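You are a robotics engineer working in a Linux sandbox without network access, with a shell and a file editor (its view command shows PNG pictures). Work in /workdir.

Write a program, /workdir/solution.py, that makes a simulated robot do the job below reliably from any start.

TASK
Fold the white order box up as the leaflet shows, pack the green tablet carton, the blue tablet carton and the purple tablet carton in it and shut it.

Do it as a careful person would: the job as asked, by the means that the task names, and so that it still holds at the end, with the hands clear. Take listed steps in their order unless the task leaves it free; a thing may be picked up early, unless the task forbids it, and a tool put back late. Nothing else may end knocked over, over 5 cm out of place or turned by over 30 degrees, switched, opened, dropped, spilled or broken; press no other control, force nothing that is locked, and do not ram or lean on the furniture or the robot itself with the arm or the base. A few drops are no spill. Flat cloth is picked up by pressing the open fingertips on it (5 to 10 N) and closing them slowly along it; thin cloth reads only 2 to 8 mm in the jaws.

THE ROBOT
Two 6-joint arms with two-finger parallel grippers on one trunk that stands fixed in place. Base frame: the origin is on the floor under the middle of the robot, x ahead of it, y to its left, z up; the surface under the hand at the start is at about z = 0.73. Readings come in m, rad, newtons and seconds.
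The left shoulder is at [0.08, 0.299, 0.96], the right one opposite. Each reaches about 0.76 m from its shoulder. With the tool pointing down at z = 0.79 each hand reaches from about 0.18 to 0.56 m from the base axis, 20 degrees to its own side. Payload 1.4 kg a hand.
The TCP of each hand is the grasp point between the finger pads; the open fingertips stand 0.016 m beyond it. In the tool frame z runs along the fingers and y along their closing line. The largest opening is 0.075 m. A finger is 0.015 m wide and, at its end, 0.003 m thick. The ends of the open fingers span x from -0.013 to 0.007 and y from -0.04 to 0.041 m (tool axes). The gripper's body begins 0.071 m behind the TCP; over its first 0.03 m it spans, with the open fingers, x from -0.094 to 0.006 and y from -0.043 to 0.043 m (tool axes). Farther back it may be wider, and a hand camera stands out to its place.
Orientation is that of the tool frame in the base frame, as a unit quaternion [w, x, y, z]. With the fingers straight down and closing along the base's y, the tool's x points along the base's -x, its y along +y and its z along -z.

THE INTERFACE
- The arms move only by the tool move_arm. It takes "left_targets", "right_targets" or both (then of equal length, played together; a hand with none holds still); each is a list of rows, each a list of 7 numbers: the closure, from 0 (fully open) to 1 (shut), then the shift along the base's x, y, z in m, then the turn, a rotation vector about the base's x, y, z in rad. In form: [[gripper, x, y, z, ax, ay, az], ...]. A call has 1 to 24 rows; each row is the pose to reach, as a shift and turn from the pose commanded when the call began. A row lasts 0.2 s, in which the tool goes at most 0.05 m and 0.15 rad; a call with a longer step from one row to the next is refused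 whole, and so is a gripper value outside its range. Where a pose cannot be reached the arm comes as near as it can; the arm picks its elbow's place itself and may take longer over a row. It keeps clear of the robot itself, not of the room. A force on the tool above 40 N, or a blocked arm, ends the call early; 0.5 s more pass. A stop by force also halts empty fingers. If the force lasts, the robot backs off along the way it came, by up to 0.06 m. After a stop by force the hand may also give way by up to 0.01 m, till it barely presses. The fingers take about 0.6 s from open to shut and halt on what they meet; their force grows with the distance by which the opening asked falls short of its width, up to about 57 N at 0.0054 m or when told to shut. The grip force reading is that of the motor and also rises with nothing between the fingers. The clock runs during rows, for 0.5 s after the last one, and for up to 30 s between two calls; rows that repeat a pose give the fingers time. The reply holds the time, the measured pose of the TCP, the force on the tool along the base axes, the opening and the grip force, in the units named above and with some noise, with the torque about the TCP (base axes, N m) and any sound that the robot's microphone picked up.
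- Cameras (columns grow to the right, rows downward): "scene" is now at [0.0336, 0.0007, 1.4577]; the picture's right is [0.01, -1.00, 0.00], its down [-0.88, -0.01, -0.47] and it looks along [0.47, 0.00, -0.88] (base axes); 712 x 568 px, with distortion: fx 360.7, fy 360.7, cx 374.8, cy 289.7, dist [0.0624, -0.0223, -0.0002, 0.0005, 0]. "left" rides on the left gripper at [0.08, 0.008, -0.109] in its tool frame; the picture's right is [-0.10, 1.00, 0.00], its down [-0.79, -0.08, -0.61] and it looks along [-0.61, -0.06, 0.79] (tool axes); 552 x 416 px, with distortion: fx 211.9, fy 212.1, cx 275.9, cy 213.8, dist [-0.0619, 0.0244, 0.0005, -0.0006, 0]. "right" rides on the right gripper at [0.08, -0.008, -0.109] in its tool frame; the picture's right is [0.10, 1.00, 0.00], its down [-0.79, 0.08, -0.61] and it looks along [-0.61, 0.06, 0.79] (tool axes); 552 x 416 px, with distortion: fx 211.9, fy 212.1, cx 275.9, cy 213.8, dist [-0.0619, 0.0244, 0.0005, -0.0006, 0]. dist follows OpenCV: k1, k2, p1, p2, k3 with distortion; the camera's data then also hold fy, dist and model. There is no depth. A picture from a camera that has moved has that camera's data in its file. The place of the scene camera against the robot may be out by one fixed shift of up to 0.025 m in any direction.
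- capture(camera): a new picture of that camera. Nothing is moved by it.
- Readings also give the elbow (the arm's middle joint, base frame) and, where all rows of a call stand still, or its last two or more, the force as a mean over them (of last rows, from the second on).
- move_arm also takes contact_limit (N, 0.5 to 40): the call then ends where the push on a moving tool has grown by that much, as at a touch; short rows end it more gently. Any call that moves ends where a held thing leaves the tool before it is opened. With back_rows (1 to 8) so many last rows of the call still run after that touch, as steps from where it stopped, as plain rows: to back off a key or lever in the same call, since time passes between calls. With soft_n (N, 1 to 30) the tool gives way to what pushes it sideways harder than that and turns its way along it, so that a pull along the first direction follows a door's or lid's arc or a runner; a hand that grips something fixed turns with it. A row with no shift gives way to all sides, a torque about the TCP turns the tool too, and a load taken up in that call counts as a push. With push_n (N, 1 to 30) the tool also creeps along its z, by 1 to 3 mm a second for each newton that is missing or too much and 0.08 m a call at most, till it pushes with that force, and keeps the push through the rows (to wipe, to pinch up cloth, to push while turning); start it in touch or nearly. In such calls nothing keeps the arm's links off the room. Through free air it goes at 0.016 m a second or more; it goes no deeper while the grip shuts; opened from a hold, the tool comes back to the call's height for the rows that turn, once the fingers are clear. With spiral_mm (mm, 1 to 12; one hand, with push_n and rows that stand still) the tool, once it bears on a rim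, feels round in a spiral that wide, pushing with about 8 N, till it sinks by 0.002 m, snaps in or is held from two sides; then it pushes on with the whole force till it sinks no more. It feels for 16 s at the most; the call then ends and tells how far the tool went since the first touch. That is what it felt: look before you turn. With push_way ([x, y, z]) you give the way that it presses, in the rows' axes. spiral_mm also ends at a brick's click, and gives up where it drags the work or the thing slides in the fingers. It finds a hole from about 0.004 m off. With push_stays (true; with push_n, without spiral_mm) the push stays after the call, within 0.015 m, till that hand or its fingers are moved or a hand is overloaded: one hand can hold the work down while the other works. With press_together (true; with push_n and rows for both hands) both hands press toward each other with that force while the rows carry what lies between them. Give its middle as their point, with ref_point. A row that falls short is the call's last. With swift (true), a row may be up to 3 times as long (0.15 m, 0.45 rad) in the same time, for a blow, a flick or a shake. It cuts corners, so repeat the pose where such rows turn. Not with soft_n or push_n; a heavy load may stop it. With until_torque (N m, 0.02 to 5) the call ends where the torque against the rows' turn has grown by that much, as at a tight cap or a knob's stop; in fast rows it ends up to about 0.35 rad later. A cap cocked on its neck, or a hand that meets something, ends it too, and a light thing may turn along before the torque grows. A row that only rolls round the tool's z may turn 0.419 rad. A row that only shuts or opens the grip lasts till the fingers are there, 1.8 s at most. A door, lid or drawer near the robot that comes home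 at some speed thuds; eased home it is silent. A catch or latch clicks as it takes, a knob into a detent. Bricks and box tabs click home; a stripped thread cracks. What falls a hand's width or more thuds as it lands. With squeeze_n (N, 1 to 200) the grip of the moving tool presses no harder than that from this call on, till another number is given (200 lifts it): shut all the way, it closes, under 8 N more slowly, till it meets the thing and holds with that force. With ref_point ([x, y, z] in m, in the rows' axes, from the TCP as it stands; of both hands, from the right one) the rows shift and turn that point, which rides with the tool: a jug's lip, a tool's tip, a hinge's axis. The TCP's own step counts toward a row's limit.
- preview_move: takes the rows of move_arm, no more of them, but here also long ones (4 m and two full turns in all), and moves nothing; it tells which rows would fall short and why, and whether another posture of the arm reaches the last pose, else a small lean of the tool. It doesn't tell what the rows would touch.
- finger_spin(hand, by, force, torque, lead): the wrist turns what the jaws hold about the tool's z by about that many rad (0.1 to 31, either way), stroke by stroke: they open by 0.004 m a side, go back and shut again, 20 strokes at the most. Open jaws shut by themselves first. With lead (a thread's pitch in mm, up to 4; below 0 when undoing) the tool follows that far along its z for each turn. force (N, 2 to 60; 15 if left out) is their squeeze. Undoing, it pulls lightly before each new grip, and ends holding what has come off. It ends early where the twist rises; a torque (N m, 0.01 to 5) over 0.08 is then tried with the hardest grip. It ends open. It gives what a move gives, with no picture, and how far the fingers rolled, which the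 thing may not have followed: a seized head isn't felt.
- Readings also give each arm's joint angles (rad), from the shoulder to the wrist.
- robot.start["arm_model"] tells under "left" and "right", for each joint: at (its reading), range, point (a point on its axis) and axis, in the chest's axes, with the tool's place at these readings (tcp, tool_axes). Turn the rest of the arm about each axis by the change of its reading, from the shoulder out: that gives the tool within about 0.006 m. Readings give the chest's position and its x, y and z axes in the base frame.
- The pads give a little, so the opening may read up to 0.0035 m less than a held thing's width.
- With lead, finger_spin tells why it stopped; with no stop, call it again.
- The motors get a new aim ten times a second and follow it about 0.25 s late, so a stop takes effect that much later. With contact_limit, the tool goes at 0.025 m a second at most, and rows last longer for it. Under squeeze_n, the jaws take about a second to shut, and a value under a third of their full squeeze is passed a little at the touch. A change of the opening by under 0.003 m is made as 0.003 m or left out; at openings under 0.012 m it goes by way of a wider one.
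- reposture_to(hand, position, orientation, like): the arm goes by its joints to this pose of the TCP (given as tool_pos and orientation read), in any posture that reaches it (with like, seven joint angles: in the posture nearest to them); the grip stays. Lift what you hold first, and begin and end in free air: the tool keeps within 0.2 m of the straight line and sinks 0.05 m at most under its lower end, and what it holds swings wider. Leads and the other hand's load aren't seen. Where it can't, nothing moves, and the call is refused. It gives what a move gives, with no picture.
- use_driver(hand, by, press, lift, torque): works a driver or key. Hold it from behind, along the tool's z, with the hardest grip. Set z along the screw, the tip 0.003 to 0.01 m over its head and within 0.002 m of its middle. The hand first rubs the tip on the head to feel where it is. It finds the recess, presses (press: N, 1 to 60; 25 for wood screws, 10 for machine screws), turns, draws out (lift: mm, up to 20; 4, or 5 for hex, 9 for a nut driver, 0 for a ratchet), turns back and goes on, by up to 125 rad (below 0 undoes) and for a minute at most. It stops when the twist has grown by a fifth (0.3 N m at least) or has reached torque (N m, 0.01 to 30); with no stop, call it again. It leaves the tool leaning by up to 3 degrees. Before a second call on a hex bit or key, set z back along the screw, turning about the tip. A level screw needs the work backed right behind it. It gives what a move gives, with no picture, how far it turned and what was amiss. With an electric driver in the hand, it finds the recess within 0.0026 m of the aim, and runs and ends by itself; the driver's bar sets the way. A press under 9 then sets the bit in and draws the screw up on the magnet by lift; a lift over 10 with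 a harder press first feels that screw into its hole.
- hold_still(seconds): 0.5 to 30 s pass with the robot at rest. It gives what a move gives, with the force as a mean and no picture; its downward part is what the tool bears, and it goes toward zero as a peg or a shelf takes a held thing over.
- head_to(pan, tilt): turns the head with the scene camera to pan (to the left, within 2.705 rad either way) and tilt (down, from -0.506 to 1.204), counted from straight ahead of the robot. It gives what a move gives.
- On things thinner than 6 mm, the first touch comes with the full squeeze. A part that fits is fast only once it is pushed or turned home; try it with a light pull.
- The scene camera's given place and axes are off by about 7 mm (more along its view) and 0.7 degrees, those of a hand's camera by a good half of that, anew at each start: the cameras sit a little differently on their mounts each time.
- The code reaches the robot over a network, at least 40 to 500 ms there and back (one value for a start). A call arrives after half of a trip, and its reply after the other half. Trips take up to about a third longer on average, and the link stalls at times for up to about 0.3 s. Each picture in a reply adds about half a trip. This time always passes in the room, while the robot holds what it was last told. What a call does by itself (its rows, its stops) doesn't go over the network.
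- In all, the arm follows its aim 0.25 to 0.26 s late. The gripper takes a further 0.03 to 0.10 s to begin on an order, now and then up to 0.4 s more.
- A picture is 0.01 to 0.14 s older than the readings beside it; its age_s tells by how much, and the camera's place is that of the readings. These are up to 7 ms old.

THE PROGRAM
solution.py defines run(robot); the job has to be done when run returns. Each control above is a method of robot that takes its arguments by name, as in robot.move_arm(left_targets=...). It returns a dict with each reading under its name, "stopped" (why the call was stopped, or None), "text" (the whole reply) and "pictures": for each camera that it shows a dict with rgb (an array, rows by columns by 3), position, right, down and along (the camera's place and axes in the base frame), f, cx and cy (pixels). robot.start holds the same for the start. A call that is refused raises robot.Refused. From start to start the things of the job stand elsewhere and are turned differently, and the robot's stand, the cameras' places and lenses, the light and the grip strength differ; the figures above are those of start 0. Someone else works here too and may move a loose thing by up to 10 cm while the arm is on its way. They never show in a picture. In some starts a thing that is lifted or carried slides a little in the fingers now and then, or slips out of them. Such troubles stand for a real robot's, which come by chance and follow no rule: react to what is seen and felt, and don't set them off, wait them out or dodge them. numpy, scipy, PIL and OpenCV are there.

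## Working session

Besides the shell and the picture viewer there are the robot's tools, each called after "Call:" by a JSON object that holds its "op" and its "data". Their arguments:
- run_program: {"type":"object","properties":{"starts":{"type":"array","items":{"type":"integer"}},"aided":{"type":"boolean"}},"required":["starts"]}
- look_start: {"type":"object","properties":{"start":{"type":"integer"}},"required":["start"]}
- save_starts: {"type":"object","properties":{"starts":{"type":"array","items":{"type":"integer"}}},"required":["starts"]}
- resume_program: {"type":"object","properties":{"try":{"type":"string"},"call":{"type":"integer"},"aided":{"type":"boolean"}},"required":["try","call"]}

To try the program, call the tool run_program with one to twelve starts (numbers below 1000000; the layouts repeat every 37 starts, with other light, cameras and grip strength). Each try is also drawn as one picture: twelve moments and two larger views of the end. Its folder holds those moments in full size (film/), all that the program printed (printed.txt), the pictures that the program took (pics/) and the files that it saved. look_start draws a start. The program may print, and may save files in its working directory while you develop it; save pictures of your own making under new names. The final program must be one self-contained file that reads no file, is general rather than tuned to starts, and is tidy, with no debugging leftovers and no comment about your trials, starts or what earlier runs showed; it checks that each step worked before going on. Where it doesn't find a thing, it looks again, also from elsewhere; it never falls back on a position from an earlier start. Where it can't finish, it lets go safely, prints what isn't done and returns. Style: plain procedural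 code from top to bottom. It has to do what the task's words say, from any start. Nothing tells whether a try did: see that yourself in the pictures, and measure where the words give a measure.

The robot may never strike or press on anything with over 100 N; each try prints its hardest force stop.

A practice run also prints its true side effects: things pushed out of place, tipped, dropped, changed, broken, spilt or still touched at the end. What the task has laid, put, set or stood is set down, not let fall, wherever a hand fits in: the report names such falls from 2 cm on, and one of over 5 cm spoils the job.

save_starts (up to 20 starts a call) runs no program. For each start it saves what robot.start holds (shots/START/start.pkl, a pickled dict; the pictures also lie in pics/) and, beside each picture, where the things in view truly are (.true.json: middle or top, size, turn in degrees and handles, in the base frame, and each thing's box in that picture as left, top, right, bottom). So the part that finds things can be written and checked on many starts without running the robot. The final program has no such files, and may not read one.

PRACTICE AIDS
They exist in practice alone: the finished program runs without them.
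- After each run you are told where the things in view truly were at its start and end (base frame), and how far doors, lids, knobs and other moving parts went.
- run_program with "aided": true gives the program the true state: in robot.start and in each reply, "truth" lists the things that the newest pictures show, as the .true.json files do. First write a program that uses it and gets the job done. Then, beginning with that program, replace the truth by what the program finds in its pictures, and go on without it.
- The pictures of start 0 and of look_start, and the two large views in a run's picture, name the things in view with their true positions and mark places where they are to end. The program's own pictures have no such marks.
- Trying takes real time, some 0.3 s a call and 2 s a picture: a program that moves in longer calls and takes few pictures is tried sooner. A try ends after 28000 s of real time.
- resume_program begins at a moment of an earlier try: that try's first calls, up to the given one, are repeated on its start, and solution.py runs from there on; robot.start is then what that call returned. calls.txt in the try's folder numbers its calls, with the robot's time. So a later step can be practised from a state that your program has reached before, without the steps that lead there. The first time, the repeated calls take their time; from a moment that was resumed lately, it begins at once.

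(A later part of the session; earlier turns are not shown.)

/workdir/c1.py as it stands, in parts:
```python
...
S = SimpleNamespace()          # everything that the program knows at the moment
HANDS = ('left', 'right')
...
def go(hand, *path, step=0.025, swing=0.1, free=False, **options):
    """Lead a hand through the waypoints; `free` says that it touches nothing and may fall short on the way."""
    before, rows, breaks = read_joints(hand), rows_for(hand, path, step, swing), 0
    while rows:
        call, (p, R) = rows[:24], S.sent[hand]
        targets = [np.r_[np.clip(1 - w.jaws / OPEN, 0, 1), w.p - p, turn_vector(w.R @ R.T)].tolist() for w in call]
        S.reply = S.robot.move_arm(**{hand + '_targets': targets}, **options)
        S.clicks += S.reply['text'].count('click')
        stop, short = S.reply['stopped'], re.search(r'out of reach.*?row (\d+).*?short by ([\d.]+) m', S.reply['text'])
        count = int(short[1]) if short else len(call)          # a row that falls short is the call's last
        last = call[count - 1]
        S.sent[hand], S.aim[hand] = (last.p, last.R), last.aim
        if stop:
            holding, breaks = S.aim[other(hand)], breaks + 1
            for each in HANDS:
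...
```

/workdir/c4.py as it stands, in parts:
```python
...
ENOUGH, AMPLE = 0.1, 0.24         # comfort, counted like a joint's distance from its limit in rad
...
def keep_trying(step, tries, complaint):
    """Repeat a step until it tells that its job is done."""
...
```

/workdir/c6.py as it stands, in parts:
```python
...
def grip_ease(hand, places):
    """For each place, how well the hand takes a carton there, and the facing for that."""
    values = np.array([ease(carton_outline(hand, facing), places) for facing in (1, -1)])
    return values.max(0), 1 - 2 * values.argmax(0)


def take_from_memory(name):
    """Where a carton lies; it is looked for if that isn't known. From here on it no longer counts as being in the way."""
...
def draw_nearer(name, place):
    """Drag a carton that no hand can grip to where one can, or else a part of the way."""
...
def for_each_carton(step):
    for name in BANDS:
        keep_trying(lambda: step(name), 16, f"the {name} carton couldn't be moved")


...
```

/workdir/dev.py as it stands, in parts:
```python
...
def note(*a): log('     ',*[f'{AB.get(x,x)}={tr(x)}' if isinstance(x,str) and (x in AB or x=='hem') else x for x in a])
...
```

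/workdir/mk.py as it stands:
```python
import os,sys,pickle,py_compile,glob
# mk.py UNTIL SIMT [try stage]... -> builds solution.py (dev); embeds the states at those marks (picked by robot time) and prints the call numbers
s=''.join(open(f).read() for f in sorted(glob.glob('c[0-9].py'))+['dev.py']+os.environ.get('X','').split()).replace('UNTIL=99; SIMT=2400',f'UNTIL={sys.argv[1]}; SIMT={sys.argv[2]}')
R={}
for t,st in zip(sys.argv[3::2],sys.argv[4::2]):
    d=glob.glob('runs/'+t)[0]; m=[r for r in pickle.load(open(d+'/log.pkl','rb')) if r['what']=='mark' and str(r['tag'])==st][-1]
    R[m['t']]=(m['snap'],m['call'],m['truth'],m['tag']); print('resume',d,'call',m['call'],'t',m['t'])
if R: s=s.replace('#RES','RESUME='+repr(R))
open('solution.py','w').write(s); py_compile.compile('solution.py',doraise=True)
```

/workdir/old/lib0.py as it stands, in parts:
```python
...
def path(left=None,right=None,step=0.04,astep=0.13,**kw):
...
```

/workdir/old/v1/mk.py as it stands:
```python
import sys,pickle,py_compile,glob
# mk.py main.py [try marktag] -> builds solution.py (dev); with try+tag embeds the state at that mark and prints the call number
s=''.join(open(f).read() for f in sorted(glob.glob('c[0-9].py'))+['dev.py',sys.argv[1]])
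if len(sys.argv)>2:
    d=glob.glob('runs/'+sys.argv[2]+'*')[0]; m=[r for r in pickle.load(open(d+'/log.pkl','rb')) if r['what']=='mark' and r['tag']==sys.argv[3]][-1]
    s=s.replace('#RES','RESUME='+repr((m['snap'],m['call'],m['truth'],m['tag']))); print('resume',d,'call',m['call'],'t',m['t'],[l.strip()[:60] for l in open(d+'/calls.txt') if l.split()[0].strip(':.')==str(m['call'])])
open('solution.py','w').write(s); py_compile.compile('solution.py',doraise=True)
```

```bash
cd /workdir && cat c4.py
```

```text
# ---------------------------------------------------------------- getting about

ORIGIN = np.zeros(3)
REST = {hand: np.array([1.25 * s, -0.1, 1.85, 1.3, 0, 0]) for hand, s in zip(HANDS, (1, -1))}
ENOUGH, AMPLE = 0.1, 0.24         # comfort, counted like a joint's distance from its limit in rad


def tool_axes(z, x):
    x = x - z * dot(x, z)[..., None]
    x = x / np.linalg.norm(x, axis=-1, keepdims=True)
    return np.stack([x, np.cross(z, x), z], -1)


def from_plate(centres, radii):
    """How far spheres keep from the plate that the arms stand on."""
    return (np.stack([centres[..., 0] - 0.17, centres[..., 2] - 0.89, abs(centres[..., 1]) - 0.44]) - radii).max(0)


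def comfort(hand, p, R, load):
    """The least room that the joints and the arm have along each of many paths (rows of poses)."""
    q = joints_for(hand, p, R)
    least = joint_margin(q).min(-1)
    rows = least > 0.05
    least[~rows] -= 1
    p, R, q, load = p[rows], R[rows], q[rows], np.broadcast_to(load, q.shape)[rows]
    centres, radii = spheres(hand, p, R, 60)
    room = np.minimum(from_plate(centres, radii), look_up(S.room, centres) - radii) - 0.012
    room = np.minimum(room, 2 * (carton_distance(centres) - radii)).min(-1)
    room = np.minimum(room, (centres[..., 2] - radii - TABLE - 0.01)[..., 6:].min(-1))
    footing = look_up(S.footing, centres[..., :2, :]).min(-1) + (load[..., 2] > -5)
    # Under a hard press, a light push to the side comes out right only across the arm's plane.
    across = abs(load[..., 1] * np.cos(q[..., 0]) - load[..., 0] * np.sin(q[..., 0]))
    feel = np.where((load[..., 2] < -16) & load[..., :2].any(-1), 0.01 + 0.04 * across, 1)
    spare = np.min([5 * room, 5 * footing, feel, joint_margin(q + give(hand, q, load))], 0)
    least[rows] = np.minimum(least[rows], ENOUGH + spare.min(-1))
    return least


def ease(paths, places):
    """The comfort of the hands' paths, laid out round the origin, when moved to each of the places (x, y, turn)."""
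    places = np.reshape(places, (-1, 3))
    T = about(UP, places[:, 2])[:, None]
    least = np.full(len(places), 1.0)
    for hand, path in paths.items():
        rows = least > 0.05
        p, R, load = (np.array([getattr(w, part) for w in path]) for part in ('p', 'R', 'load'))
        p = (T[rows] @ p[..., None])[..., 0] + places[rows, None] * [1, 1, 0]
        load = (T[rows, None] @ load.reshape(-1, 2, 3, 1)).reshape(*p.shape[:2], 6)
        least[rows] = np.minimum(least[rows], comfort(hand, p, T[rows] @ R, load))
    return least


def box_points(box):
    """Points all over the box's panels."""
    corners = panel_corners(box)
    return np.vstack([c.mean(0) + (np.vstack([c, (c + np.roll(c, 1, 0)) / 2]) - c.mean(0)) * share for c in corners for share in (1, 0.5)])


def joint_route(hand, *stops):
    """The TCP's poses on the way through the stops, which are joint angles."""
    q = np.vstack([np.linspace(a, b, 2 + int(abs(b - a).max() / 0.13))[1:] for a, b in zip(stops, stops[1:])])
    return pose_for(hand, np.vstack([stops[0], q]))[:2]


def travel(hand, goal):
    """Bring a free hand to the goal by the lowest route that keeps clear of everything."""
    def lifted(w, height):
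        w = raised(w, max(0, height - (w.p + w.R @ TIP)[2]))
        nearer = w.p + np.outer(np.arange(0, 0.3, 0.02), (SHOULDER[hand] - w.p) * [1, 1, 0])
        q = joints_for(hand, nearer, w.R[None])
        return np.clip(q[np.argmax(np.minimum(joint_margin(q), 0.1))], JOINT_LOW + 0.06, JOINT_HIGH - 0.06)

    def room_on(route):
        centres, radii = spheres(hand, *route)
        box = box_points(S.mean[BOX])
        return min((look_up(S.room, centres) - radii).min(), from_plate(centres, radii).min() + 0.02,
                   gap((centres, radii), spheres(other(hand), *pose(other(hand)))).min(),
                   gap((centres, radii), (box, np.zeros(len(box)))).min(), 0.025)

    if step_count(S.aim[hand], goal, 0.04, 0.3) > 1:
        ends = [(lifted(S.aim[hand], height), lifted(goal, height)) for height in (0.82, 0.86, 0.9, 0.94)]
        routes = [joint_route(hand, a, b) for a, b in ends]
        routes += [joint_route(hand, a, np.r_[a[0], REST[hand][1:]], np.r_[b[0], REST[hand][1:]], b) for a, b in ends[::2]]
        rooms = np.array([room_on(route) for route in routes])
        path = [changed(raised(goal, 0), p=p, R=R) for p, R in zip(*routes[np.argmax(rooms > rooms.max() - 0.004)])]
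        if rooms.max() < 0.01: note('tight travel', hand, rooms.round(3))  #dev
        go(hand, changed(path[0], jaws=S.aim[hand].jaws), *path[1:], goal, step=0.04, swing=0.14, free=True, squeeze_n=200)
    else:
        go(hand, goal, free=True, squeeze_n=200)
    if np.linalg.norm(pose(hand)[0] - goal.p) > 0.04:
        raise Halted


def at_rest(hand):
    return abs(read_joints(hand) - REST[hand]).max() < 0.25


def rest(*hands):
    for hand in hands:
        if not at_rest(hand):
            travel(hand, waypoint(*pose_for(hand, REST[hand])[:2], OPEN, at=ORIGIN))


def let_go(hand):
    """After a halt: set a held carton down, open the jaws and draw the hand back along its fingers."""
    for attempt in range(4):
        try:
            forget_aim(hand)
            if S.aim[hand].jaws == 0 and opening(hand) > 30 and attempt == 0:
                go(hand, raised(S.aim[hand], TABLE + TIP[2] + 0.01 - S.aim[hand].p[2]), step=0.008)
                forget_aim(hand)
            here = changed(S.aim[hand], jaws=min(opening(hand) + 25, OPEN) if opening(hand) > 1.5 else 0)
            go(hand, here, here, changed(here, p=here.p + 0.015 * UP - 0.035 * here.R[:, 2]), squeeze_n=200)
            return
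        except Halted:
            pass


def let_go_of_all():
    for hand in sorted(HANDS, key=lambda hand: abs(S.aim[hand].load[2])):
        if not at_rest(hand):
            let_go(hand)
    loosen(0.01, 3)


def side_views():
    """Pictures of the table from the scene camera and then from the hands, one after the other."""
    rest(*HANDS)
    yield picture('scene')
    for hand in HANDS:
        for share in (1, 0.3, -0.4):
            travel(hand, waypoint(*pose_for(hand, REST[hand] * [share, 1, 1, 1, 1, 1])[:2], OPEN, at=ORIGIN))
            yield picture(hand)
        rest(hand)


def find_box():
    """Look for the box all over the table."""
    for view in side_views():
        expect(slice(0, 3), S.mean[:3], [0.3, 0.3, 180])
        view = look(view, reach=0.32, turns=range(-180, 180, 4))
        if view:
            return view
    raise Stuck("the box can't be seen")


def see_box(hand, unsure=None):
    """Look at the box with a hand's camera; a poor view will do once the box has been found in place from elsewhere."""
    before = S.mean[:3].copy()
    if not look(picture(hand), unsure, least=0.33 if S.confirmed else 0.5):
        find_box()
        S.confirmed = apart(before, S.mean) < 0.015
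        raise Moved
    S.confirmed = False


def approach(hand, goal, unsure=None):
    """Bring a hand near the box and make sure that the box is still there."""
    before = S.mean[:3].copy()
    travel(hand, goal)
    see_box(hand, unsure)
    if apart(before, S.mean) > 0.03:
        raise Moved


def crease_frame(box, crease, way, facing):
    """A vertical plane across a crease: its origin, the way outward, and the way to the hand's camera."""
    out = about(UP, box[2]) @ np.array([*way, 0])
    return SimpleNamespace(origin=on_box(box, *crease, 0), out=out, along=facing * np.cross(UP, out))


def straddle(frame, r, z, tilt, jaws, finger=0, force=(0, 0), bears=None, squeeze=0):
    """The jaws across a crease, with one fingertip (1 outer, -1 inner) r mm outward and z mm over the table.

    A positive tilt leans the hand inward. The force (outward, up) acts on that fingertip, or at `bears`
    between the two; the jaws are told to shut by `squeeze` mm more than they can.
    """
    R = tool_axes(sind(tilt) * frame.out - cosd(tilt) * UP, frame.along)
    half = R[:, 1] * np.sign(R[:, 1] @ frame.out) * jaws / 2000
    middle = frame.origin + (r * frame.out + z * UP) / 1000 - finger * half
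    lever = (finger if bears is None else bears) * half
    return waypoint(middle + lever, R, jaws - squeeze, force[0] * frame.out + force[1] * UP, TIP + lever @ R)


def fingertip(hand, frame, finger):
    """Where one fingertip is in a crease's plane (mm outward, mm up)."""
    p, R = pose(hand)
    tip = p + R @ TIP + finger * R[:, 1] * np.sign(R[:, 1] @ frame.out) * opening(hand) / 2000 - frame.origin
    return np.array([tip @ frame.out, tip[2]]) * 1000


def grip(hand, w, force):
    """Shut the jaws at the waypoint and tell how far apart they stay."""
    go(hand, changed(w, jaws=0), squeeze_n=force)
    wait(1)
    note('grip', round(opening(hand), 1))  #dev
    return opening(hand)


# ---------------------------------------------------------------- dragging a thing with a fingertip

def leaning_axes(hand, points):
    """The hand's axes for pressing on the points; it leans the more the farther they are."""
    back = (SHOULDER[hand] - points) * [1, 1, 0]
    far = np.linalg.norm(back, axis=-1, keepdims=True)
    lean = np.interp(far, (0.38, 0.53, 0.66), (0, 30, 50))
    return tool_axes(-sind(lean) * back / far - cosd(lean) * UP, np.cross(UP, back) * np.sign(SHOULDER[hand][1]))


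def drag_ease(hand, points, R=None):
    """How well the hand presses on each of the points, or on one point with each of the axes R."""
    R = (leaning_axes(hand, points) if R is None else R)[:, None].repeat(2, 1)
    return comfort(hand, points[..., None, :] + [[0, 0, 0], [0, 0, 0.06]] - R @ TIP, R, np.array([0, 0, -6.0, 0, 0, 0]))


def over_point(hand, point):
    return waypoint(point + 0.07 * UP, leaning_axes(hand, point), OPEN)


def drag(hand, points, axes):
    """Press the shut fingers on the first point and draw what lies under them through the others."""
    first, last = waypoint(points[0], axes[0], 0), waypoint(points[-1], axes[-1], 0)
    come_down(hand, *[raised(first, 0.07)] * 2, raised(first, 0.008))
    settle(hand, 0.004)
    ahead = np.gradient(points, axis=0)
    pulls = 3.5 * ahead / (np.linalg.norm(ahead, axis=1, keepdims=True) + 1e-9)
    pulls[-1] = 0
    go(hand, first, waypoint(points[0], first.R, 0, -6 * UP),
       *[waypoint(point, R, 0, pull - 6 * UP) for point, R, pull in zip(points, axes, pulls)], step=0.01)
    go(hand, last, raised(last, 0.07))


# ---------------------------------------------------------------- bringing the box to where a job can be done

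WALLS = {'right side': ((86.5, 0), (1, 0)), 'left side': ((-86.5, 0), (-1, 0)), 'front wall': ((0, -53), (0, -1))}
BALANCE = (0, 44, 3)       # the point by which the flat blank is dragged


def wall_grip(box, name, facing, z, jaws, r=0):
    return straddle(crease_frame(box, *WALLS[name], facing), r, z, 0, jaws)


def grip_outline(hand, name, facing):
    return {hand: [wall_grip(ORIGIN, name, facing, z, 45) for z in (17, 60)]}


def from_here(places):
    """A planned row of places, made to begin where the box truly is."""
    return places + np.linspace(1, 0, len(places))[:, None] * (S.mean[:3] - places[0])


def slide_box(hand, name, facing, places=None):
    """Take the box by a standing wall, which sets that wall upright, and slide it through the places."""
    lean, z = 20 * cosd(angle(name)), 29 if S.packed else 17
    approach(hand, wall_grip(S.mean[BOX], name, facing, 60, OPEN, lean))
    box = S.mean[:3].copy()
    places = [box] if places is None else from_here(places)
    come_down(hand, wall_grip(box, name, facing, 60, 45, lean), wall_grip(box, name, facing, z, 45, lean))
    held = 1 < grip(hand, wall_grip(box, name, facing, z, 0), 40) < 14
    if held:
        box = places[-1]
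        go(hand, *[wall_grip(place, name, facing, z + 1, 0) for place in places], wall_grip(box, name, facing, z, 0), step=0.015)
    go(hand, *[wall_grip(box, name, facing, z, 45, lean)] * 3, wall_grip(box, name, facing, 60, 45, lean),
       wall_grip(box, name, facing, 60, OPEN, lean), squeeze_n=200)
    expect(slice(0, 3), box, [0.006, 0.006, 3])
    if held and 'front' not in S.done:
        expect(FOLD[name], 82, 2)
        S.done.add('upright ' + name)
    see_box(hand)


def drag_box(hand, places):
    approach(hand, over_point(hand, on_box(places[0], *BALANCE)))
    points = np.array([on_box(place, *BALANCE) for place in from_here(places)])
    drag(hand, points, leaning_axes(hand, points))
    go(hand, changed(S.aim[hand], jaws=OPEN))
    expect(slice(0, 3), places[-1], [0.015, 0.015, 8])
    see_box(hand)


def spread_out(points, places):
    """Points given for the box at the origin, with the box at each of the places."""
    return points @ about(UP, -places[:, 2]) + places[:, None] * [1, 1, 0]


def from_edge(places):
    """How much farther from the table's edge the box would lie at each place than it has to."""
    spine = spread_out(np.array([on_box(ORIGIN, 0, y, 0) for y in (0, 70, 150)]), places)
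    return (look_up(S.footing, spine) - [0.035, 0.035, -0.035]).min(1)


def lying_ease(places):
    """How well the box would lie at each place: on the table and clear of other things."""
    points = box_points(np.r_[ORIGIN, S.mean[3:17]])
    points = spread_out(points[np.unique((points[:, :2] / 0.02).round(), axis=0, return_index=True)[1]], places)
    room = np.minimum(np.minimum(look_up(S.room, points), carton_distance(points)) - 0.01, points[..., 0] - 0.12).min(1)
    return ENOUGH + 5 * np.minimum(room, from_edge(places))


def way(job, action, arguments, paths, turn=None):
    """One way of doing a job: what to call, the hands' paths round the box, and about how the box has to be turned."""
    return SimpleNamespace(job=job, action=action, arguments=arguments, paths=paths, turn=turn, tries=0)


def way_ease(way, places):
    value = np.zeros(len(places))
    rows = abs(wrap(places[:, 2] - way.turn)) < 35 if way.turn is not None else value == 0
    value[rows] = ease(way.paths, places[rows])
    return value


def lack(value):
    return np.where(value > ENOUGH, np.maximum(AMPLE - value, 0) / (AMPLE - ENOUGH), np.inf)


def first_leg(ways):
    """The first leg of the cheapest trip to a place where one of the ways is open.

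    Gives how to hold the box and the places to lead it through, or None if it had best stay.
    """
    axes = [at + 0.02 * np.arange(min(int((low - at) / 0.02), 0) - 1, max(int((high - at) / 0.02), 0) + 2)
            for at, low, high in zip(S.mean, (0.24, -0.3), (0.6, 0.3))]
    grid = np.stack(np.meshgrid(*axes, S.mean[2] + np.arange(0, 360, 15), indexing='ij'), -1)
    places, number = grid.reshape(-1, 3), np.arange(grid.size // 3).reshape(grid.shape[:3])
    start = abs(places - S.mean[:3]).sum(1).argmin()
    lying = lying_ease(places)
    lying += np.maximum(ENOUGH + 0.05 - lying[start], 0) * (np.linalg.norm((places - S.mean[:3])[:, :2], axis=1) < 0.09)
    allowed = np.intersect1d(np.flatnonzero(lying > ENOUGH), number[1:-1, 1:-1])

    holds = [(hand, name, facing) for hand in HANDS for name in WALLS if angle(name) > 50 and (name in S.done or 'front' in S.done)
             for facing in (1, -1) if name == 'front wall' or angle('back wall') < 40] + [(hand, None, None) for hand in HANDS if not S.packed]
    edges = []
    for layer, (hand, name, facing) in enumerate(holds, 1):
        cost = np.full(len(places), np.inf)
        value = (ease(grip_outline(hand, name, facing), places[allowed]) if name else
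                 drag_ease(hand, spread_out(on_box(ORIGIN, *BALANCE)[None], places[allowed])[:, 0]))
        cost[allowed] = (0.4 if name else 1) * (1 + 2 * lack(value + 0.02) + 2 * lack(lying[allowed]))
        held, offset = np.flatnonzero(cost < np.inf), layer * len(places)
        edges += [(held, held + offset, cost[held] + (14 if name else 30)), (held + offset, held, cost[held])]
        for step in np.argwhere(np.ones((3, 3, 3))) - 1:
            if step.any() and (name or not step[2]):
                beside = np.roll(number, step, (0, 1, 2)).ravel()[held]
                edges.append((held + offset, beside + offset, cost[beside] * np.linalg.norm(step)))
    source, target, cost = map(np.concatenate, zip(*edges))
    size = (len(holds) + 1) * len(places)
    graph = sparse.csr_matrix((cost[cost < np.inf], (source[cost < np.inf], target[cost < np.inf])), (size, size))
    cost, previous = dijkstra(graph, indices=start, return_predecessors=True)

    ends = np.flatnonzero(cost[:len(places)] < np.inf)
    lacks = {}
    for way in ways:
        lacks[way.job] = np.minimum(lacks.get(way.job, np.inf), lack(way_ease(way, places[ends])) + 0.3 * way.tries)
    lacks = np.array(list(lacks.values()))
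    total = cost[ends] + 40 * lacks.min(0) + 8 * lack(lying[ends]) + np.minimum(40 * lacks, 22).sum(0) - np.minimum(40 * lacks.min(0), 22)
    total += 3000 * np.maximum(-from_edge(places[ends]), 0)
    if total.min() == np.inf:
        raise Stuck('there is no room for the ' + ways[0].job)
    route = [ends[total.argmin()]]
    while route[0] != start:
        route.insert(0, previous[route[0]])
    note('plan', ways[0].job, round(total.min()), places[route[-1]].round(2), 'legs', sum(n < len(places) for n in route) - 1)  #dev
    if len(route) > 1:
        leg = places[np.array(route[1:[node < len(places) for node in route].index(True, 1)]) % len(places)]
        leg[:, 2] = np.unwrap(leg[:, 2], period=360)
        for _ in range(2):
            leg[1:-1] = (leg[:-2] + 2 * leg[1:-1] + leg[2:]) / 4
        return holds[route[1] // len(places) - 1], leg


def bring(ways):
    """Give the best of the ways if the box lies well for it; else move the box one leg on and raise Moved."""
    place = S.mean[None, :3]
    values = np.array([way_ease(way, place)[0] for way in ways])
    lacks = lack(values) + [0.3 * way.tries for way in ways]
    leg = first_leg(ways) if lacks.min() > 0.35 or from_edge(place) < 0 else None
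    if not leg:
        best = ways[np.argmin(lacks - 0.1 * values)]
        note('way', best.arguments, way_ease(best, place).round(2))  #dev
        return best
    (hand, name, facing), places = leg
    note('leg', hand, name and name + '.', facing, places[-1].round(2))  #dev
    rest(other(hand))
    if name:
        slide_box(hand, name, facing, places)
    else:
        drag_box(hand, places)
    raise Moved


def keep_trying(step, tries, complaint):
    """Repeat a step until it tells that its job is done."""
    for _ in range(tries):
        try:
            if step():
                return
        except Moved:
            pass
        except Halted:
            let_go_of_all()
    raise Stuck(complaint)


def work_through(ways, what):
    """Do each of the jobs that the ways stand for, until it is seen to be done."""
    def step():
        if not jobs <= S.done:
            way = bring([way for way in ways if way.job not in S.done])
            way.tries += 1
            rest(*[hand for hand in HANDS if hand not in way.paths])
            if way.action(*way.arguments):
                S.done.add(way.job)
        return jobs <= S.done

    jobs = {way.job for way in ways}
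    keep_trying(step, 10 + 6 * len(jobs), f"the {what} didn't stay folded")
```

```bash
cd /workdir && cat > sh.py <<'E'
import sys,glob,os,cv2,numpy as np
run=sys.argv[1]; n=int(sys.argv[2]); ims=[]
for a in sys.argv[3:]:
    f=glob.glob(f'/workdir/runs/{run}/pics/{int(a):03d}_*.png')[0]; im=cv2.imread(f); im=cv2.resize(im,(552,416)); cv2.putText(im,os.path.basename(f),(5,15),0,.5,(0,0,255),1); ims.append(im)
ims+=[ims[0]*0]*(-len(ims)%n)
if os.path.exists('/workdir/pics/v1.png'): os.remove('/workdir/pics/v1.png')
cv2.imwrite('/workdir/pics/v1.png',np.vstack([np.hstack(ims[i:i+n]) for i in range(0,len(ims),n)]))
E
ls runs/087_start176/pics | grep png | tail -n 40 | tr '\n' ' '; python3 sh.py 087_start176 3 680 688 691 699 702 711; sed -n 480,530p runs/087_start176/calls.txt | tr '\n' ';' | sed 's/move_arm/m/g'
```

```text
468_right.png 485_right.png 491_left.png 499_left.png 505_right.png 516_right.png 527_right.png 540_right.png 544_left.png 552_left.png 556_left.png 564_left.png 567_left.png 575_left.png 578_left.png 586_left.png 589_left.png 598_left.png 601_left.png 609_left.png 612_left.png 620_left.png 623_left.png 632_left.png 635_left.png 643_left.png 646_left.png 654_left.png 657_left.png 665_left.png 669_left.png 677_left.png 680_left.png 688_left.png 691_left.png 699_left.png 702_left.png 711_left.png 714_left.png 722_left.png 480 917.7 s m;481 918.8 s m;482 920.8 s m;483 925.0 s m;484 926.6 s m;485 927.6 s m;486 930.2 s m;487 931.8 s m;488 933.1 s m;489 934.4 s hold_still;490 934.7 s capture;491 942.1 s m;492 945.6 s m;493 946.9 s hold_still;494 947.2 s capture;495 949.1 s m;496 950.2 s m;497 951.7 s m;498 954.5 s m;499 956.3 s m;500 957.3 s m;501 958.7 s hold_still;502 959.0 s capture;503 962.3 s m;504 963.6 s hold_still;505 963.9 s capture;506 965.9 s m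;507 966.9 s m;508 968.3 s m;509 971.1 s m;510 972.7 s m;511 973.8 s m;512 975.1 s hold_still;513 975.4 s capture;514 978.7 s m;515 980.0 s hold_still;516 980.3 s capture;517 982.2 s m;518 983.2 s m;519 984.7 s m;520 987.5 s m;521 989.1 s m;522 990.2 s m;523 991.5 s hold_still;524 991.8 s capture;525 995.1 s m;526 996.4 s hold_still;527 996.7 s capture;528 998.6 s m;529 999.6 s m;530 1001.1 s m;
```

View /workdir/pics/v1.png

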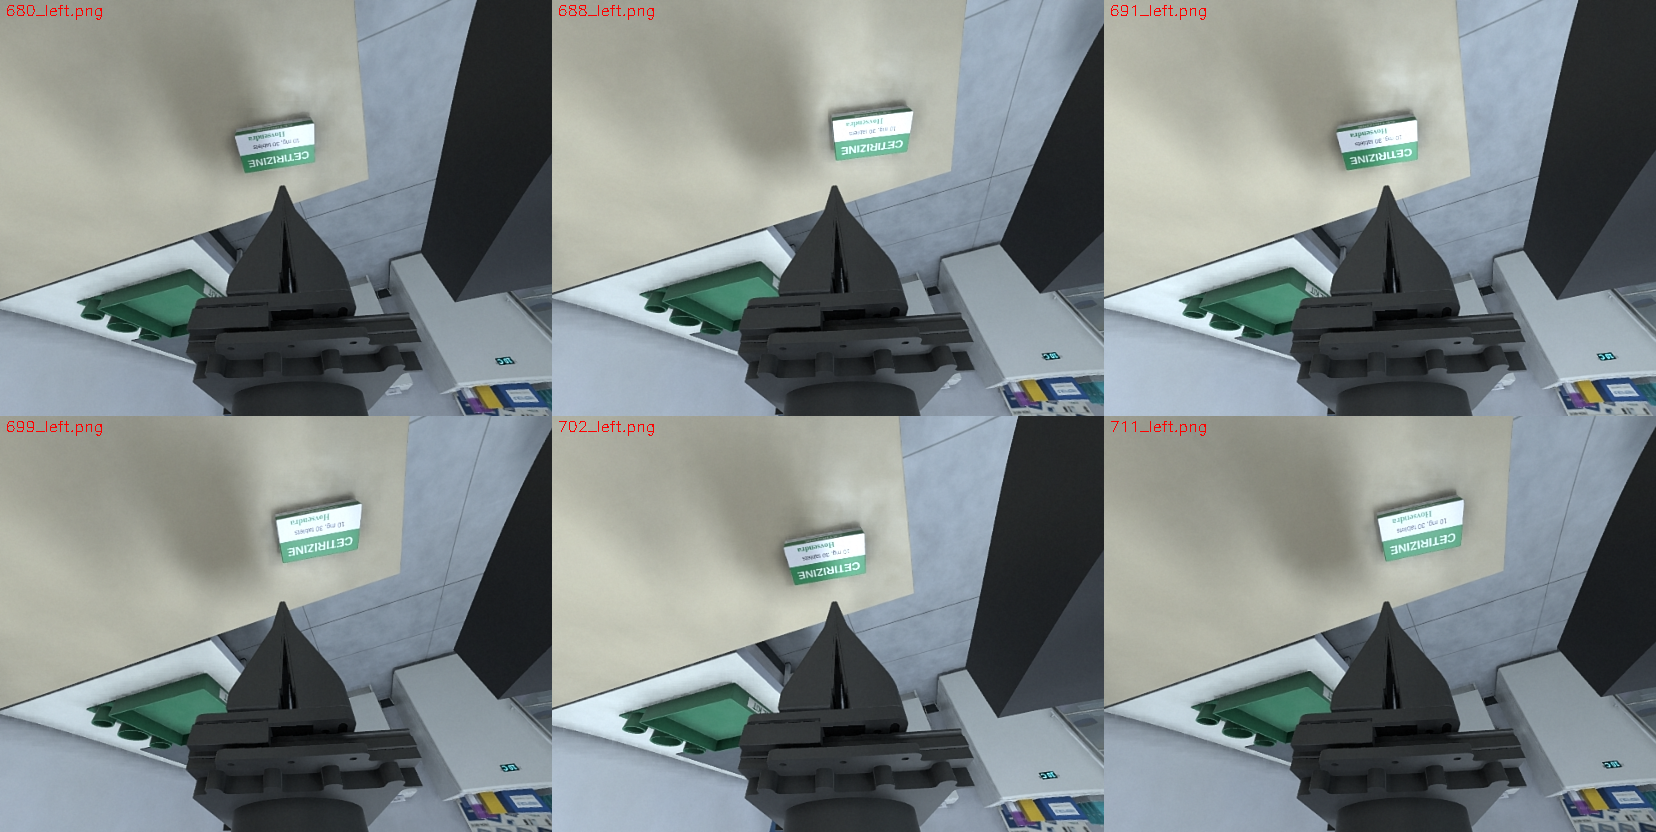

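```bash
cd /workdir && python3 sh.py 087_start179 3 085 103 111 127 132 151; sed -n 60,150p runs/087_start179/calls.txt | tr '\n' ';' | sed 's/move_arm/m/g'; cat xb.py; cat xc.py; cat tcar.py; cat lg.sh
```

```text
60 141.7 s hold_still;61 142.1 s capture;62 145.6 s m;63 151.2 s m;64 153.1 s m;65 154.3 s hold_still;66 154.6 s capture;67 156.6 s m;68 157.6 s m;69 159.2 s m;70 161.1 s m;71 162.9 s hold_still;72 164.1 s m;73 168.1 s m;74 169.2 s m;75 170.2 s m;76 171.2 s m;77 172.9 s m;78 175.3 s m;79 176.3 s m;80 177.5 s hold_still;81 177.8 s capture;82 183.9 s m;83 187.5 s m;84 193.1 s m;85 196.6 s m;86 197.9 s hold_still;87 198.2 s capture;88 200.1 s m;89 201.1 s m;90 202.7 s m;91 204.3 s m;92 206.0 s hold_still;93 207.2 s m;94 212.8 s m;95 214.0 s m;96 215.0 s m;97 216.0 s m;98 218.2 s m;99 220.8 s m;100 221.8 s m;101 223.1 s hold_still;102 223.3 s capture;103 229.5 s m;104 230.4 s m;105 231.7 s hold_still;106 231.9 s capture;107 233.7 s m;108 234.7 s m;109 235.8 s m;110 237.4 s m;111 239.4 s m;112 241.1 s hold_still;113 242.2 s m;114 247.9 s m;115 251.6 s m;116 252.5 s m;117 253.6 s m;118 254.6 s m;119 256.4 s m;120 258.9 s m;121 259.9 s m;122 261.1 s hold_still;123 261.4 s capture;124 268.2 s m;125 269.8 s m;126 271.1 s hold_still;127 271.3 s capture;128 273.3 s m;129 274.7 s m;130 275.7 s m;131 278.3 s m;132 279.9 s m;133 281.3 s m;134 282.6 s hold_still;135 282.8 s capture;136 286.9 s m;137 288.1 s hold_still;138 288.4 s capture;139 289.9 s m;140 291.2 s m;141 292.2 s m;142 293.9 s m;143 298.6 s m;144 299.9 s m;145 302.9 s m;146 304.5 s m;147 305.6 s m;148 306.9 s hold_still;149 307.1 s capture;150 308.9 s m;def stages():
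    def extra():
        def step():
            place = take_from_memory('purple')
            value, facing = grip_ease('right', place)
            note('purple at', place.round(3), value)
            if value[0] < ENOUGH - 0.02: draw_nearer('purple', place)
            pick_up('right', 'purple', place, facing[0]); set_down('right', place, facing[0]); rest('right'); return True
        keep_trying(step, 6, 'no')
    return [lambda: keep_trying(get_bearings,3,'bearings'), extra]
def stages():
    def drops():
        keep_trying(lambda: pack('green'), 10, 'green')
        keep_trying(lambda: pack('blue'), 10, 'blue')
        for x, y, d in DROPS:
            slot = min(S.packed - {0}, key=abs); S.packed.discard(slot)
            def step():
                place = S.cartons.pop('blue', None)
                place = take_from_memory('blue') if place is None else place
                hand = max(HANDS, key=lambda h: grip_ease(h, place)[0]); facing = grip_ease(hand, place)[1][0]
                pick_up(hand, 'blue', place, facing)
                goal = np.r_[on_box(S.mean[BOX], x * np.sign(slot), y, 0)[:2], place[2] + d]
                if ease(carton_outline(hand, facing), goal)[0] < .1: goal[2] -= 2 * d
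                go(hand, raised(S.aim[hand], .03)); go(hand, carton_grip(goal, facing, 66, 0), free=True)
                go(hand, *[changed(S.aim[hand], jaws=OPEN)] * 3, squeeze_n=200); let_go(hand); rest(hand); S.robot.capture(camera='scene')
                t = TRUTH['blue tablet carton']; log('DROP', x, y, d, in_box_frame(np.r_[t['centre'][:2], t['yaw']]).round(), t['tilt'], t['foot_top_z'])
                return True
            keep_trying(step, 4, 'drop')
            keep_trying(lambda: pack('blue'), 10, 'blue')
            t = TRUTH['blue tablet carton']; log('PACKED', round(S.reply['t']), in_box_frame(np.r_[t['centre'][:2], t['yaw']]).round(), t['tilt'], t['foot_top_z'])
    return [None] * 7 + [drops]
DROPS = [(0, 0, 35), (30, 0, 60), (70, 0, 80), (45, -45, 10), (50, 45, 40), (24, 0, 0), (76, 0, 0)]
from vt import *
r,name,a,b=sys.argv[1],sys.argv[2],int(sys.argv[3]),int(sys.argv[4])
L=pickle.load(open(f'runs/{r}/log.pkl','rb'))
for e in L:
    if not a<=e.get('call',-1)<=b: continue
    if e['what'] in('carton','look','mark'):
        t=e['truth'][name+' tablet carton']; print('  ',e['what'],e['call'],np.round(t['centre'],3),t['yaw'],t.get('tilt'),e.get('r') if e['what']=='carton' else '')
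    if e['what']=='move_arm':
        S.reply=e; h=[k[:-8] for k in e['args'] if 'targets' in k][0]; p,R=read_pose(h)
        print(e['call'],h[0],len(e['args'][h+'_targets']),(p+R@TIP).round(3),'w%d'%opening(h),np.round(e[h+'_contact_force']).astype(int),R[:,2].round(2),(e['stopped'] or '')[:40])
#!/bin/bash
# lg.sh run from_mark to_mark [exclude regex] [maxchars]
for d in $(ls -d runs/$1 2>/dev/null || ls -d runs/$1*); do echo "## $d"; awk -v a="$2" -v b="$3" 'BEGIN{on=(a<0)} {if(on)print} /^== MARK/{if($3==a)on=1; if($3==b)on=0}' $d/log.txt | grep -Ev "${4:-zzzz}" | cut -c1-130 | sed 's/ side//; s/^ *//; s/stopped in row//; s/the force on the tool passed its limit.*/FORCE/; s/the held thing left the tool/LEFT/; s/; the comman.*//; s/  */ /g; s/\. / /g; s/\.\]/]/g; s/\[ /[/g; s/-0 /0 /g; s/^look/L/; s/q0\./q/; s/tight travel/TT/; s/'"'"'//g; s/ $//' | tr '\n' '|' | head -c ${5:-4000}; echo; done
```

View /workdir/pics/v1.png

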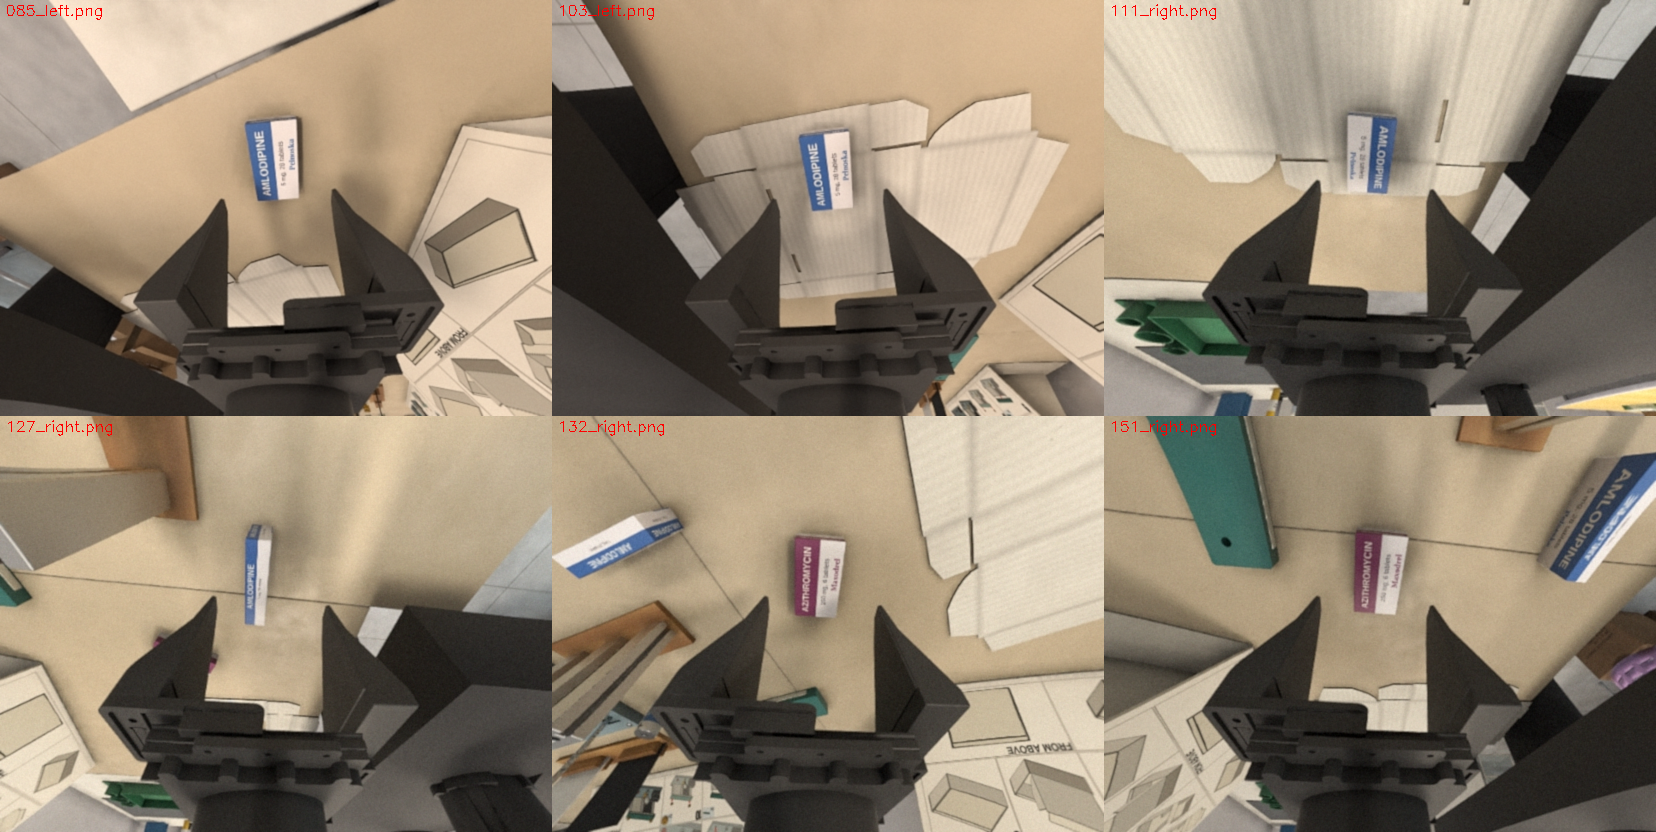

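```bash
cd /workdir && cat > xe.py <<'E'
def stages():
    def extra():
        def step():
            place = take_from_memory('green')
            vals = [grip_ease(h, place)[0][0] for h in HANDS]
            note('green at', place.round(3), np.round(vals, 2))
            if max(vals) < ENOUGH - 0.02: draw_nearer('green', place)
            S.cartons['green'] = place; return True
        keep_trying(step, 3, 'no')
    return [lambda: keep_trying(get_bearings,3,'bearings'), lambda: for_each_carton(park), extra]
E
X=xe.py python3 mk.py 8 2100
```

```text
(no output)
```

Call:
{"op": "run_program", "data": {"starts": [176,179], "aided": true}}

```text
start 176: the program ran to its end; ended at 109 s after 52 calls; force stops 0; side effects: none; picture: runs/088_start176/film.png
truly, at the start (base frame, m): white order box middle [0.333, 0.003, 0.731], turned -106.0 degrees; green tablet carton middle [0.289, 0.258, 0.738], turned -4.0 degrees; white order box inside top [0.335, 0.003, 0.733], turned -106.0 degrees; blue tablet carton middle [0.597, 0.121, 0.738], turned -67.0 degrees; purple tablet carton middle [0.495, -0.277, 0.738], turned 40.0 degrees; white order box left side middle [0.363, 0.106, 0.731], turned to 0.0 degrees (shut 90.0, open 0.0); white order box left front ear middle [0.288, 0.128, 0.731], turned to -0.0 degrees (shut 90.0, open 0.0); white order box left back ear middle [0.437, 0.084, 0.731], turned to 0.0 degrees (shut 90.0, open 0.0); white order box front wall middle [0.259, 0.025, 0.731], turned to -0.0 degrees (shut 90.0, open 0.0); white order box left lid wing middle [0.506, 0.053, 0.731], turned to 0.0 degrees (shut 90.0, open 0.0); white order box back wall middle [0.407, -0.019, 0.731], turned to -0.0 degrees (shut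 90.0, open 0.0); white order box wall top middle [0.236, 0.032, 0.731], turned to -0.0 degrees (shut 90.0, open 0.0); white order box right front ear middle [0.227, -0.077, 0.731], turned to -0.0 degrees (shut 90.0, open 0.0); white order box inner wall middle [0.214, 0.039, 0.731], turned to -0.0 degrees (shut 90.0, open 0.0); white order box right side middle [0.303, -0.099, 0.731], turned to 0.0 degrees (shut 90.0, open 0.0); white order box lid middle [0.476, -0.039, 0.731], turned to -0.0 degrees (shut 90.0, open 0.0)
truly, at the end (base frame, m): white order box middle [0.333, 0.003, 0.731], turned -106.0 degrees; green tablet carton middle [0.283, 0.258, 0.738], turned -6.0 degrees; white order box inside top [0.335, 0.003, 0.733], turned -106.0 degrees; blue tablet carton middle [0.597, 0.121, 0.738], turned -67.0 degrees; purple tablet carton middle [0.495, -0.277, 0.738], turned 40.0 degrees; white order box left front ear middle [0.288, 0.128, 0.731], turned to -0.0 degrees (shut 90.0, open 0.0); white order box left side middle [0.363, 0.106, 0.731], turned to 0.0 degrees (shut 90.0, open 0.0); white order box left back ear middle [0.437, 0.084, 0.731], turned to 0.0 degrees (shut 90.0, open 0.0); white order box front wall middle [0.259, 0.025, 0.731], turned to -0.0 degrees (shut 90.0, open 0.0); white order box wall top middle [0.236, 0.032, 0.731], turned to -0.0 degrees (shut 90.0, open 0.0); white order box inner wall middle [0.214, 0.039, 0.731], turned to -0.0 degrees (shut 90.0, open 0.0); white order box left lid wing middle [0.506, 0.053, 0.731], turned to 0.0 degrees (shut 90.0, open 0.0); white order box back wall middle [0.407, -0.019, 0.731], turned to -0.0 degrees (shut 90.0, open 0.0); grooved post middle [0.393, -0.486, 0.794], turned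 -90.0 degrees; grooved post middle [0.393, -0.43, 0.794], turned -90.0 degrees; white order box lid middle [0.476, -0.039, 0.731], turned to -0.0 degrees (shut 90.0, open 0.0)
truly, parts that move: white order box left side turns from 90 (shut) to 0 (open) degrees: 0 at the start, 0 to 0 on the way, 0 at the end; white order box left front ear turns from 90 (shut) to 0 (open) degrees: -0 at the start, -0 to -0 on the way, -0 at the end; white order box left back ear turns from 90 (shut) to 0 (open) degrees: 0 at the start, 0 to 0 on the way, 0 at the end; white order box front wall turns from 90 (shut) to 0 (open) degrees: -0 at the start, -0 to -0 on the way, -0 at the end; white order box left lid wing turns from 90 (shut) to 0 (open) degrees: 0 at the start, 0 to 0 on the way, 0 at the end; white order box back wall turns from 90 (shut) to 0 (open) degrees: -0 at the start, -0 to -0 on the way, -0 at the end; white order box wall top turns from 90 (shut) to 0 (open) degrees: -0 at the start, -0 to -0 on the way, -0 at the end; white order box right front ear turns from 90 (shut) to 0 (open) degrees: -0 at the start, -0 to -0 on the way, -0 at the end

start 179: the program ran to its end; ended at 256 s after 122 calls; force stops 0; side effects: none; picture: runs/088_start179/film.png
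truly, at the start (base frame, m): white order box middle [0.286, -0.076, 0.731], turned -86.0 degrees; green tablet carton middle [0.363, 0.108, 0.738], turned -167.0 degrees; white order box inside top [0.287, -0.076, 0.733], turned -86.0 degrees; blue tablet carton middle [0.498, 0.176, 0.738], turned 75.0 degrees; purple tablet carton middle [0.35, -0.298, 0.738], turned 155.0 degrees; white order box right back ear middle [0.37, -0.177, 0.731], turned to 0.0 degrees (shut 90.0, open 0.0); white order box right side middle [0.294, -0.183, 0.731], turned to 0.0 degrees (shut 90.0, open 0.0); white order box left back ear middle [0.354, 0.036, 0.731], turned to 0.0 degrees (shut 90.0, open 0.0); white order box left side middle [0.278, 0.031, 0.731], turned to 0.0 degrees (shut 90.0, open 0.0); white order box right lid wing middle [0.444, -0.161, 0.731], turned to 0.0 degrees (shut 90.0, open 0.0); white order box back wall middle [0.363, -0.071, 0.731], turned to -0.0 degrees (shut 90.0, open 0.0); white order box left lid wing middle [0.43, 0.032, 0.731], turned to 0.0 degrees (shut 90.0, open 0.0); white order box right front ear middle [0.215, -0.189, 0.731], turned to -0.0 degrees (shut 90.0, open 0.0); white order box left front ear middle [0.199, 0.024, 0.731], turned to -0.0 degrees (shut 90.0, open 0.0); white order box lid middle [0.435, -0.065, 0.731], turned to -0.0 degrees (shut 90.0, open 0.0); white order box front wall middle [0.209, -0.082, 0.731], turned to -0.0 degrees (shut 90.0, open 0.0)
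truly, at the end (base frame, m): white order box middle [0.286, -0.076, 0.731], turned -86.0 degrees; white order box inside top [0.288, -0.076, 0.733], turned -86.0 degrees; blue tablet carton middle [0.252, -0.419, 0.738], turned 90.0 degrees; purple tablet carton middle [0.337, -0.387, 0.738], turned -151.0 degrees; grooved post middle [0.343, -0.474, 0.794], turned -90.0 degrees; grooved post middle [0.343, -0.53, 0.794], turned -90.0 degrees; peg board middle [0.343, -0.53, 0.744], turned -90.0 degrees; battery middle [0.453, -0.523, 0.755], turned -90.0 degrees; grooved post middle [0.343, -0.586, 0.794], turned -90.0 degrees; white order box right side middle [0.294, -0.183, 0.732], turned to 0.0 degrees (shut 90.0, open 0.0); white order box right back ear middle [0.37, -0.177, 0.732], turned to 0.0 degrees (shut 90.0, open 0.0); lamp bar middle [0.526, -0.49, 0.738], turned -90.0 degrees; battery middle [0.453, -0.585, 0.755], turned -90.0 degrees; white order box right front ear middle [0.215, -0.189, 0.732], turned to 0.0 degrees (shut 90.0, open 0.0); white order box right lid wing middle [0.445, -0.162, 0.732], turned to -0.0 degrees (shut 90.0, open 0.0); white order box back wall middle [0.363, -0.071, 0.731], turned to 0.0 degrees (shut 90.0, open 0.0)
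truly, parts that move: white order box right back ear turns from 90 (shut) to 0 (open) degrees: 0 at the start, 0 to 0 on the way, 0 at the end; white order box right side turns from 90 (shut) to 0 (open) degrees: 0 at the start, 0 to 0 on the way, 0 at the end; white order box left back ear turns from 90 (shut) to 0 (open) degrees: 0 at the start, 0 to 0.1 on the way, 0.1 at the end; white order box left side turns from 90 (shut) to 0 (open) degrees: 0 at the start, 0 to 0 on the way, 0 at the end; white order box right lid wing turns from 90 (shut) to 0 (open) degrees: 0 at the start, 0 to 0 on the way, -0 at the end; white order box back wall turns from 90 (shut) to 0 (open) degrees: -0 at the start, -0 to -0 on the way, 0 at the end; white order box left lid wing turns from 90 (shut) to 0 (open) degrees: 0 at the start, 0 to 0 on the way, 0 at the end; white order box right front ear turns from 90 (shut) to 0 (open) degrees: -0 at the start, -0 to -0 on the way, 0 at the end
```

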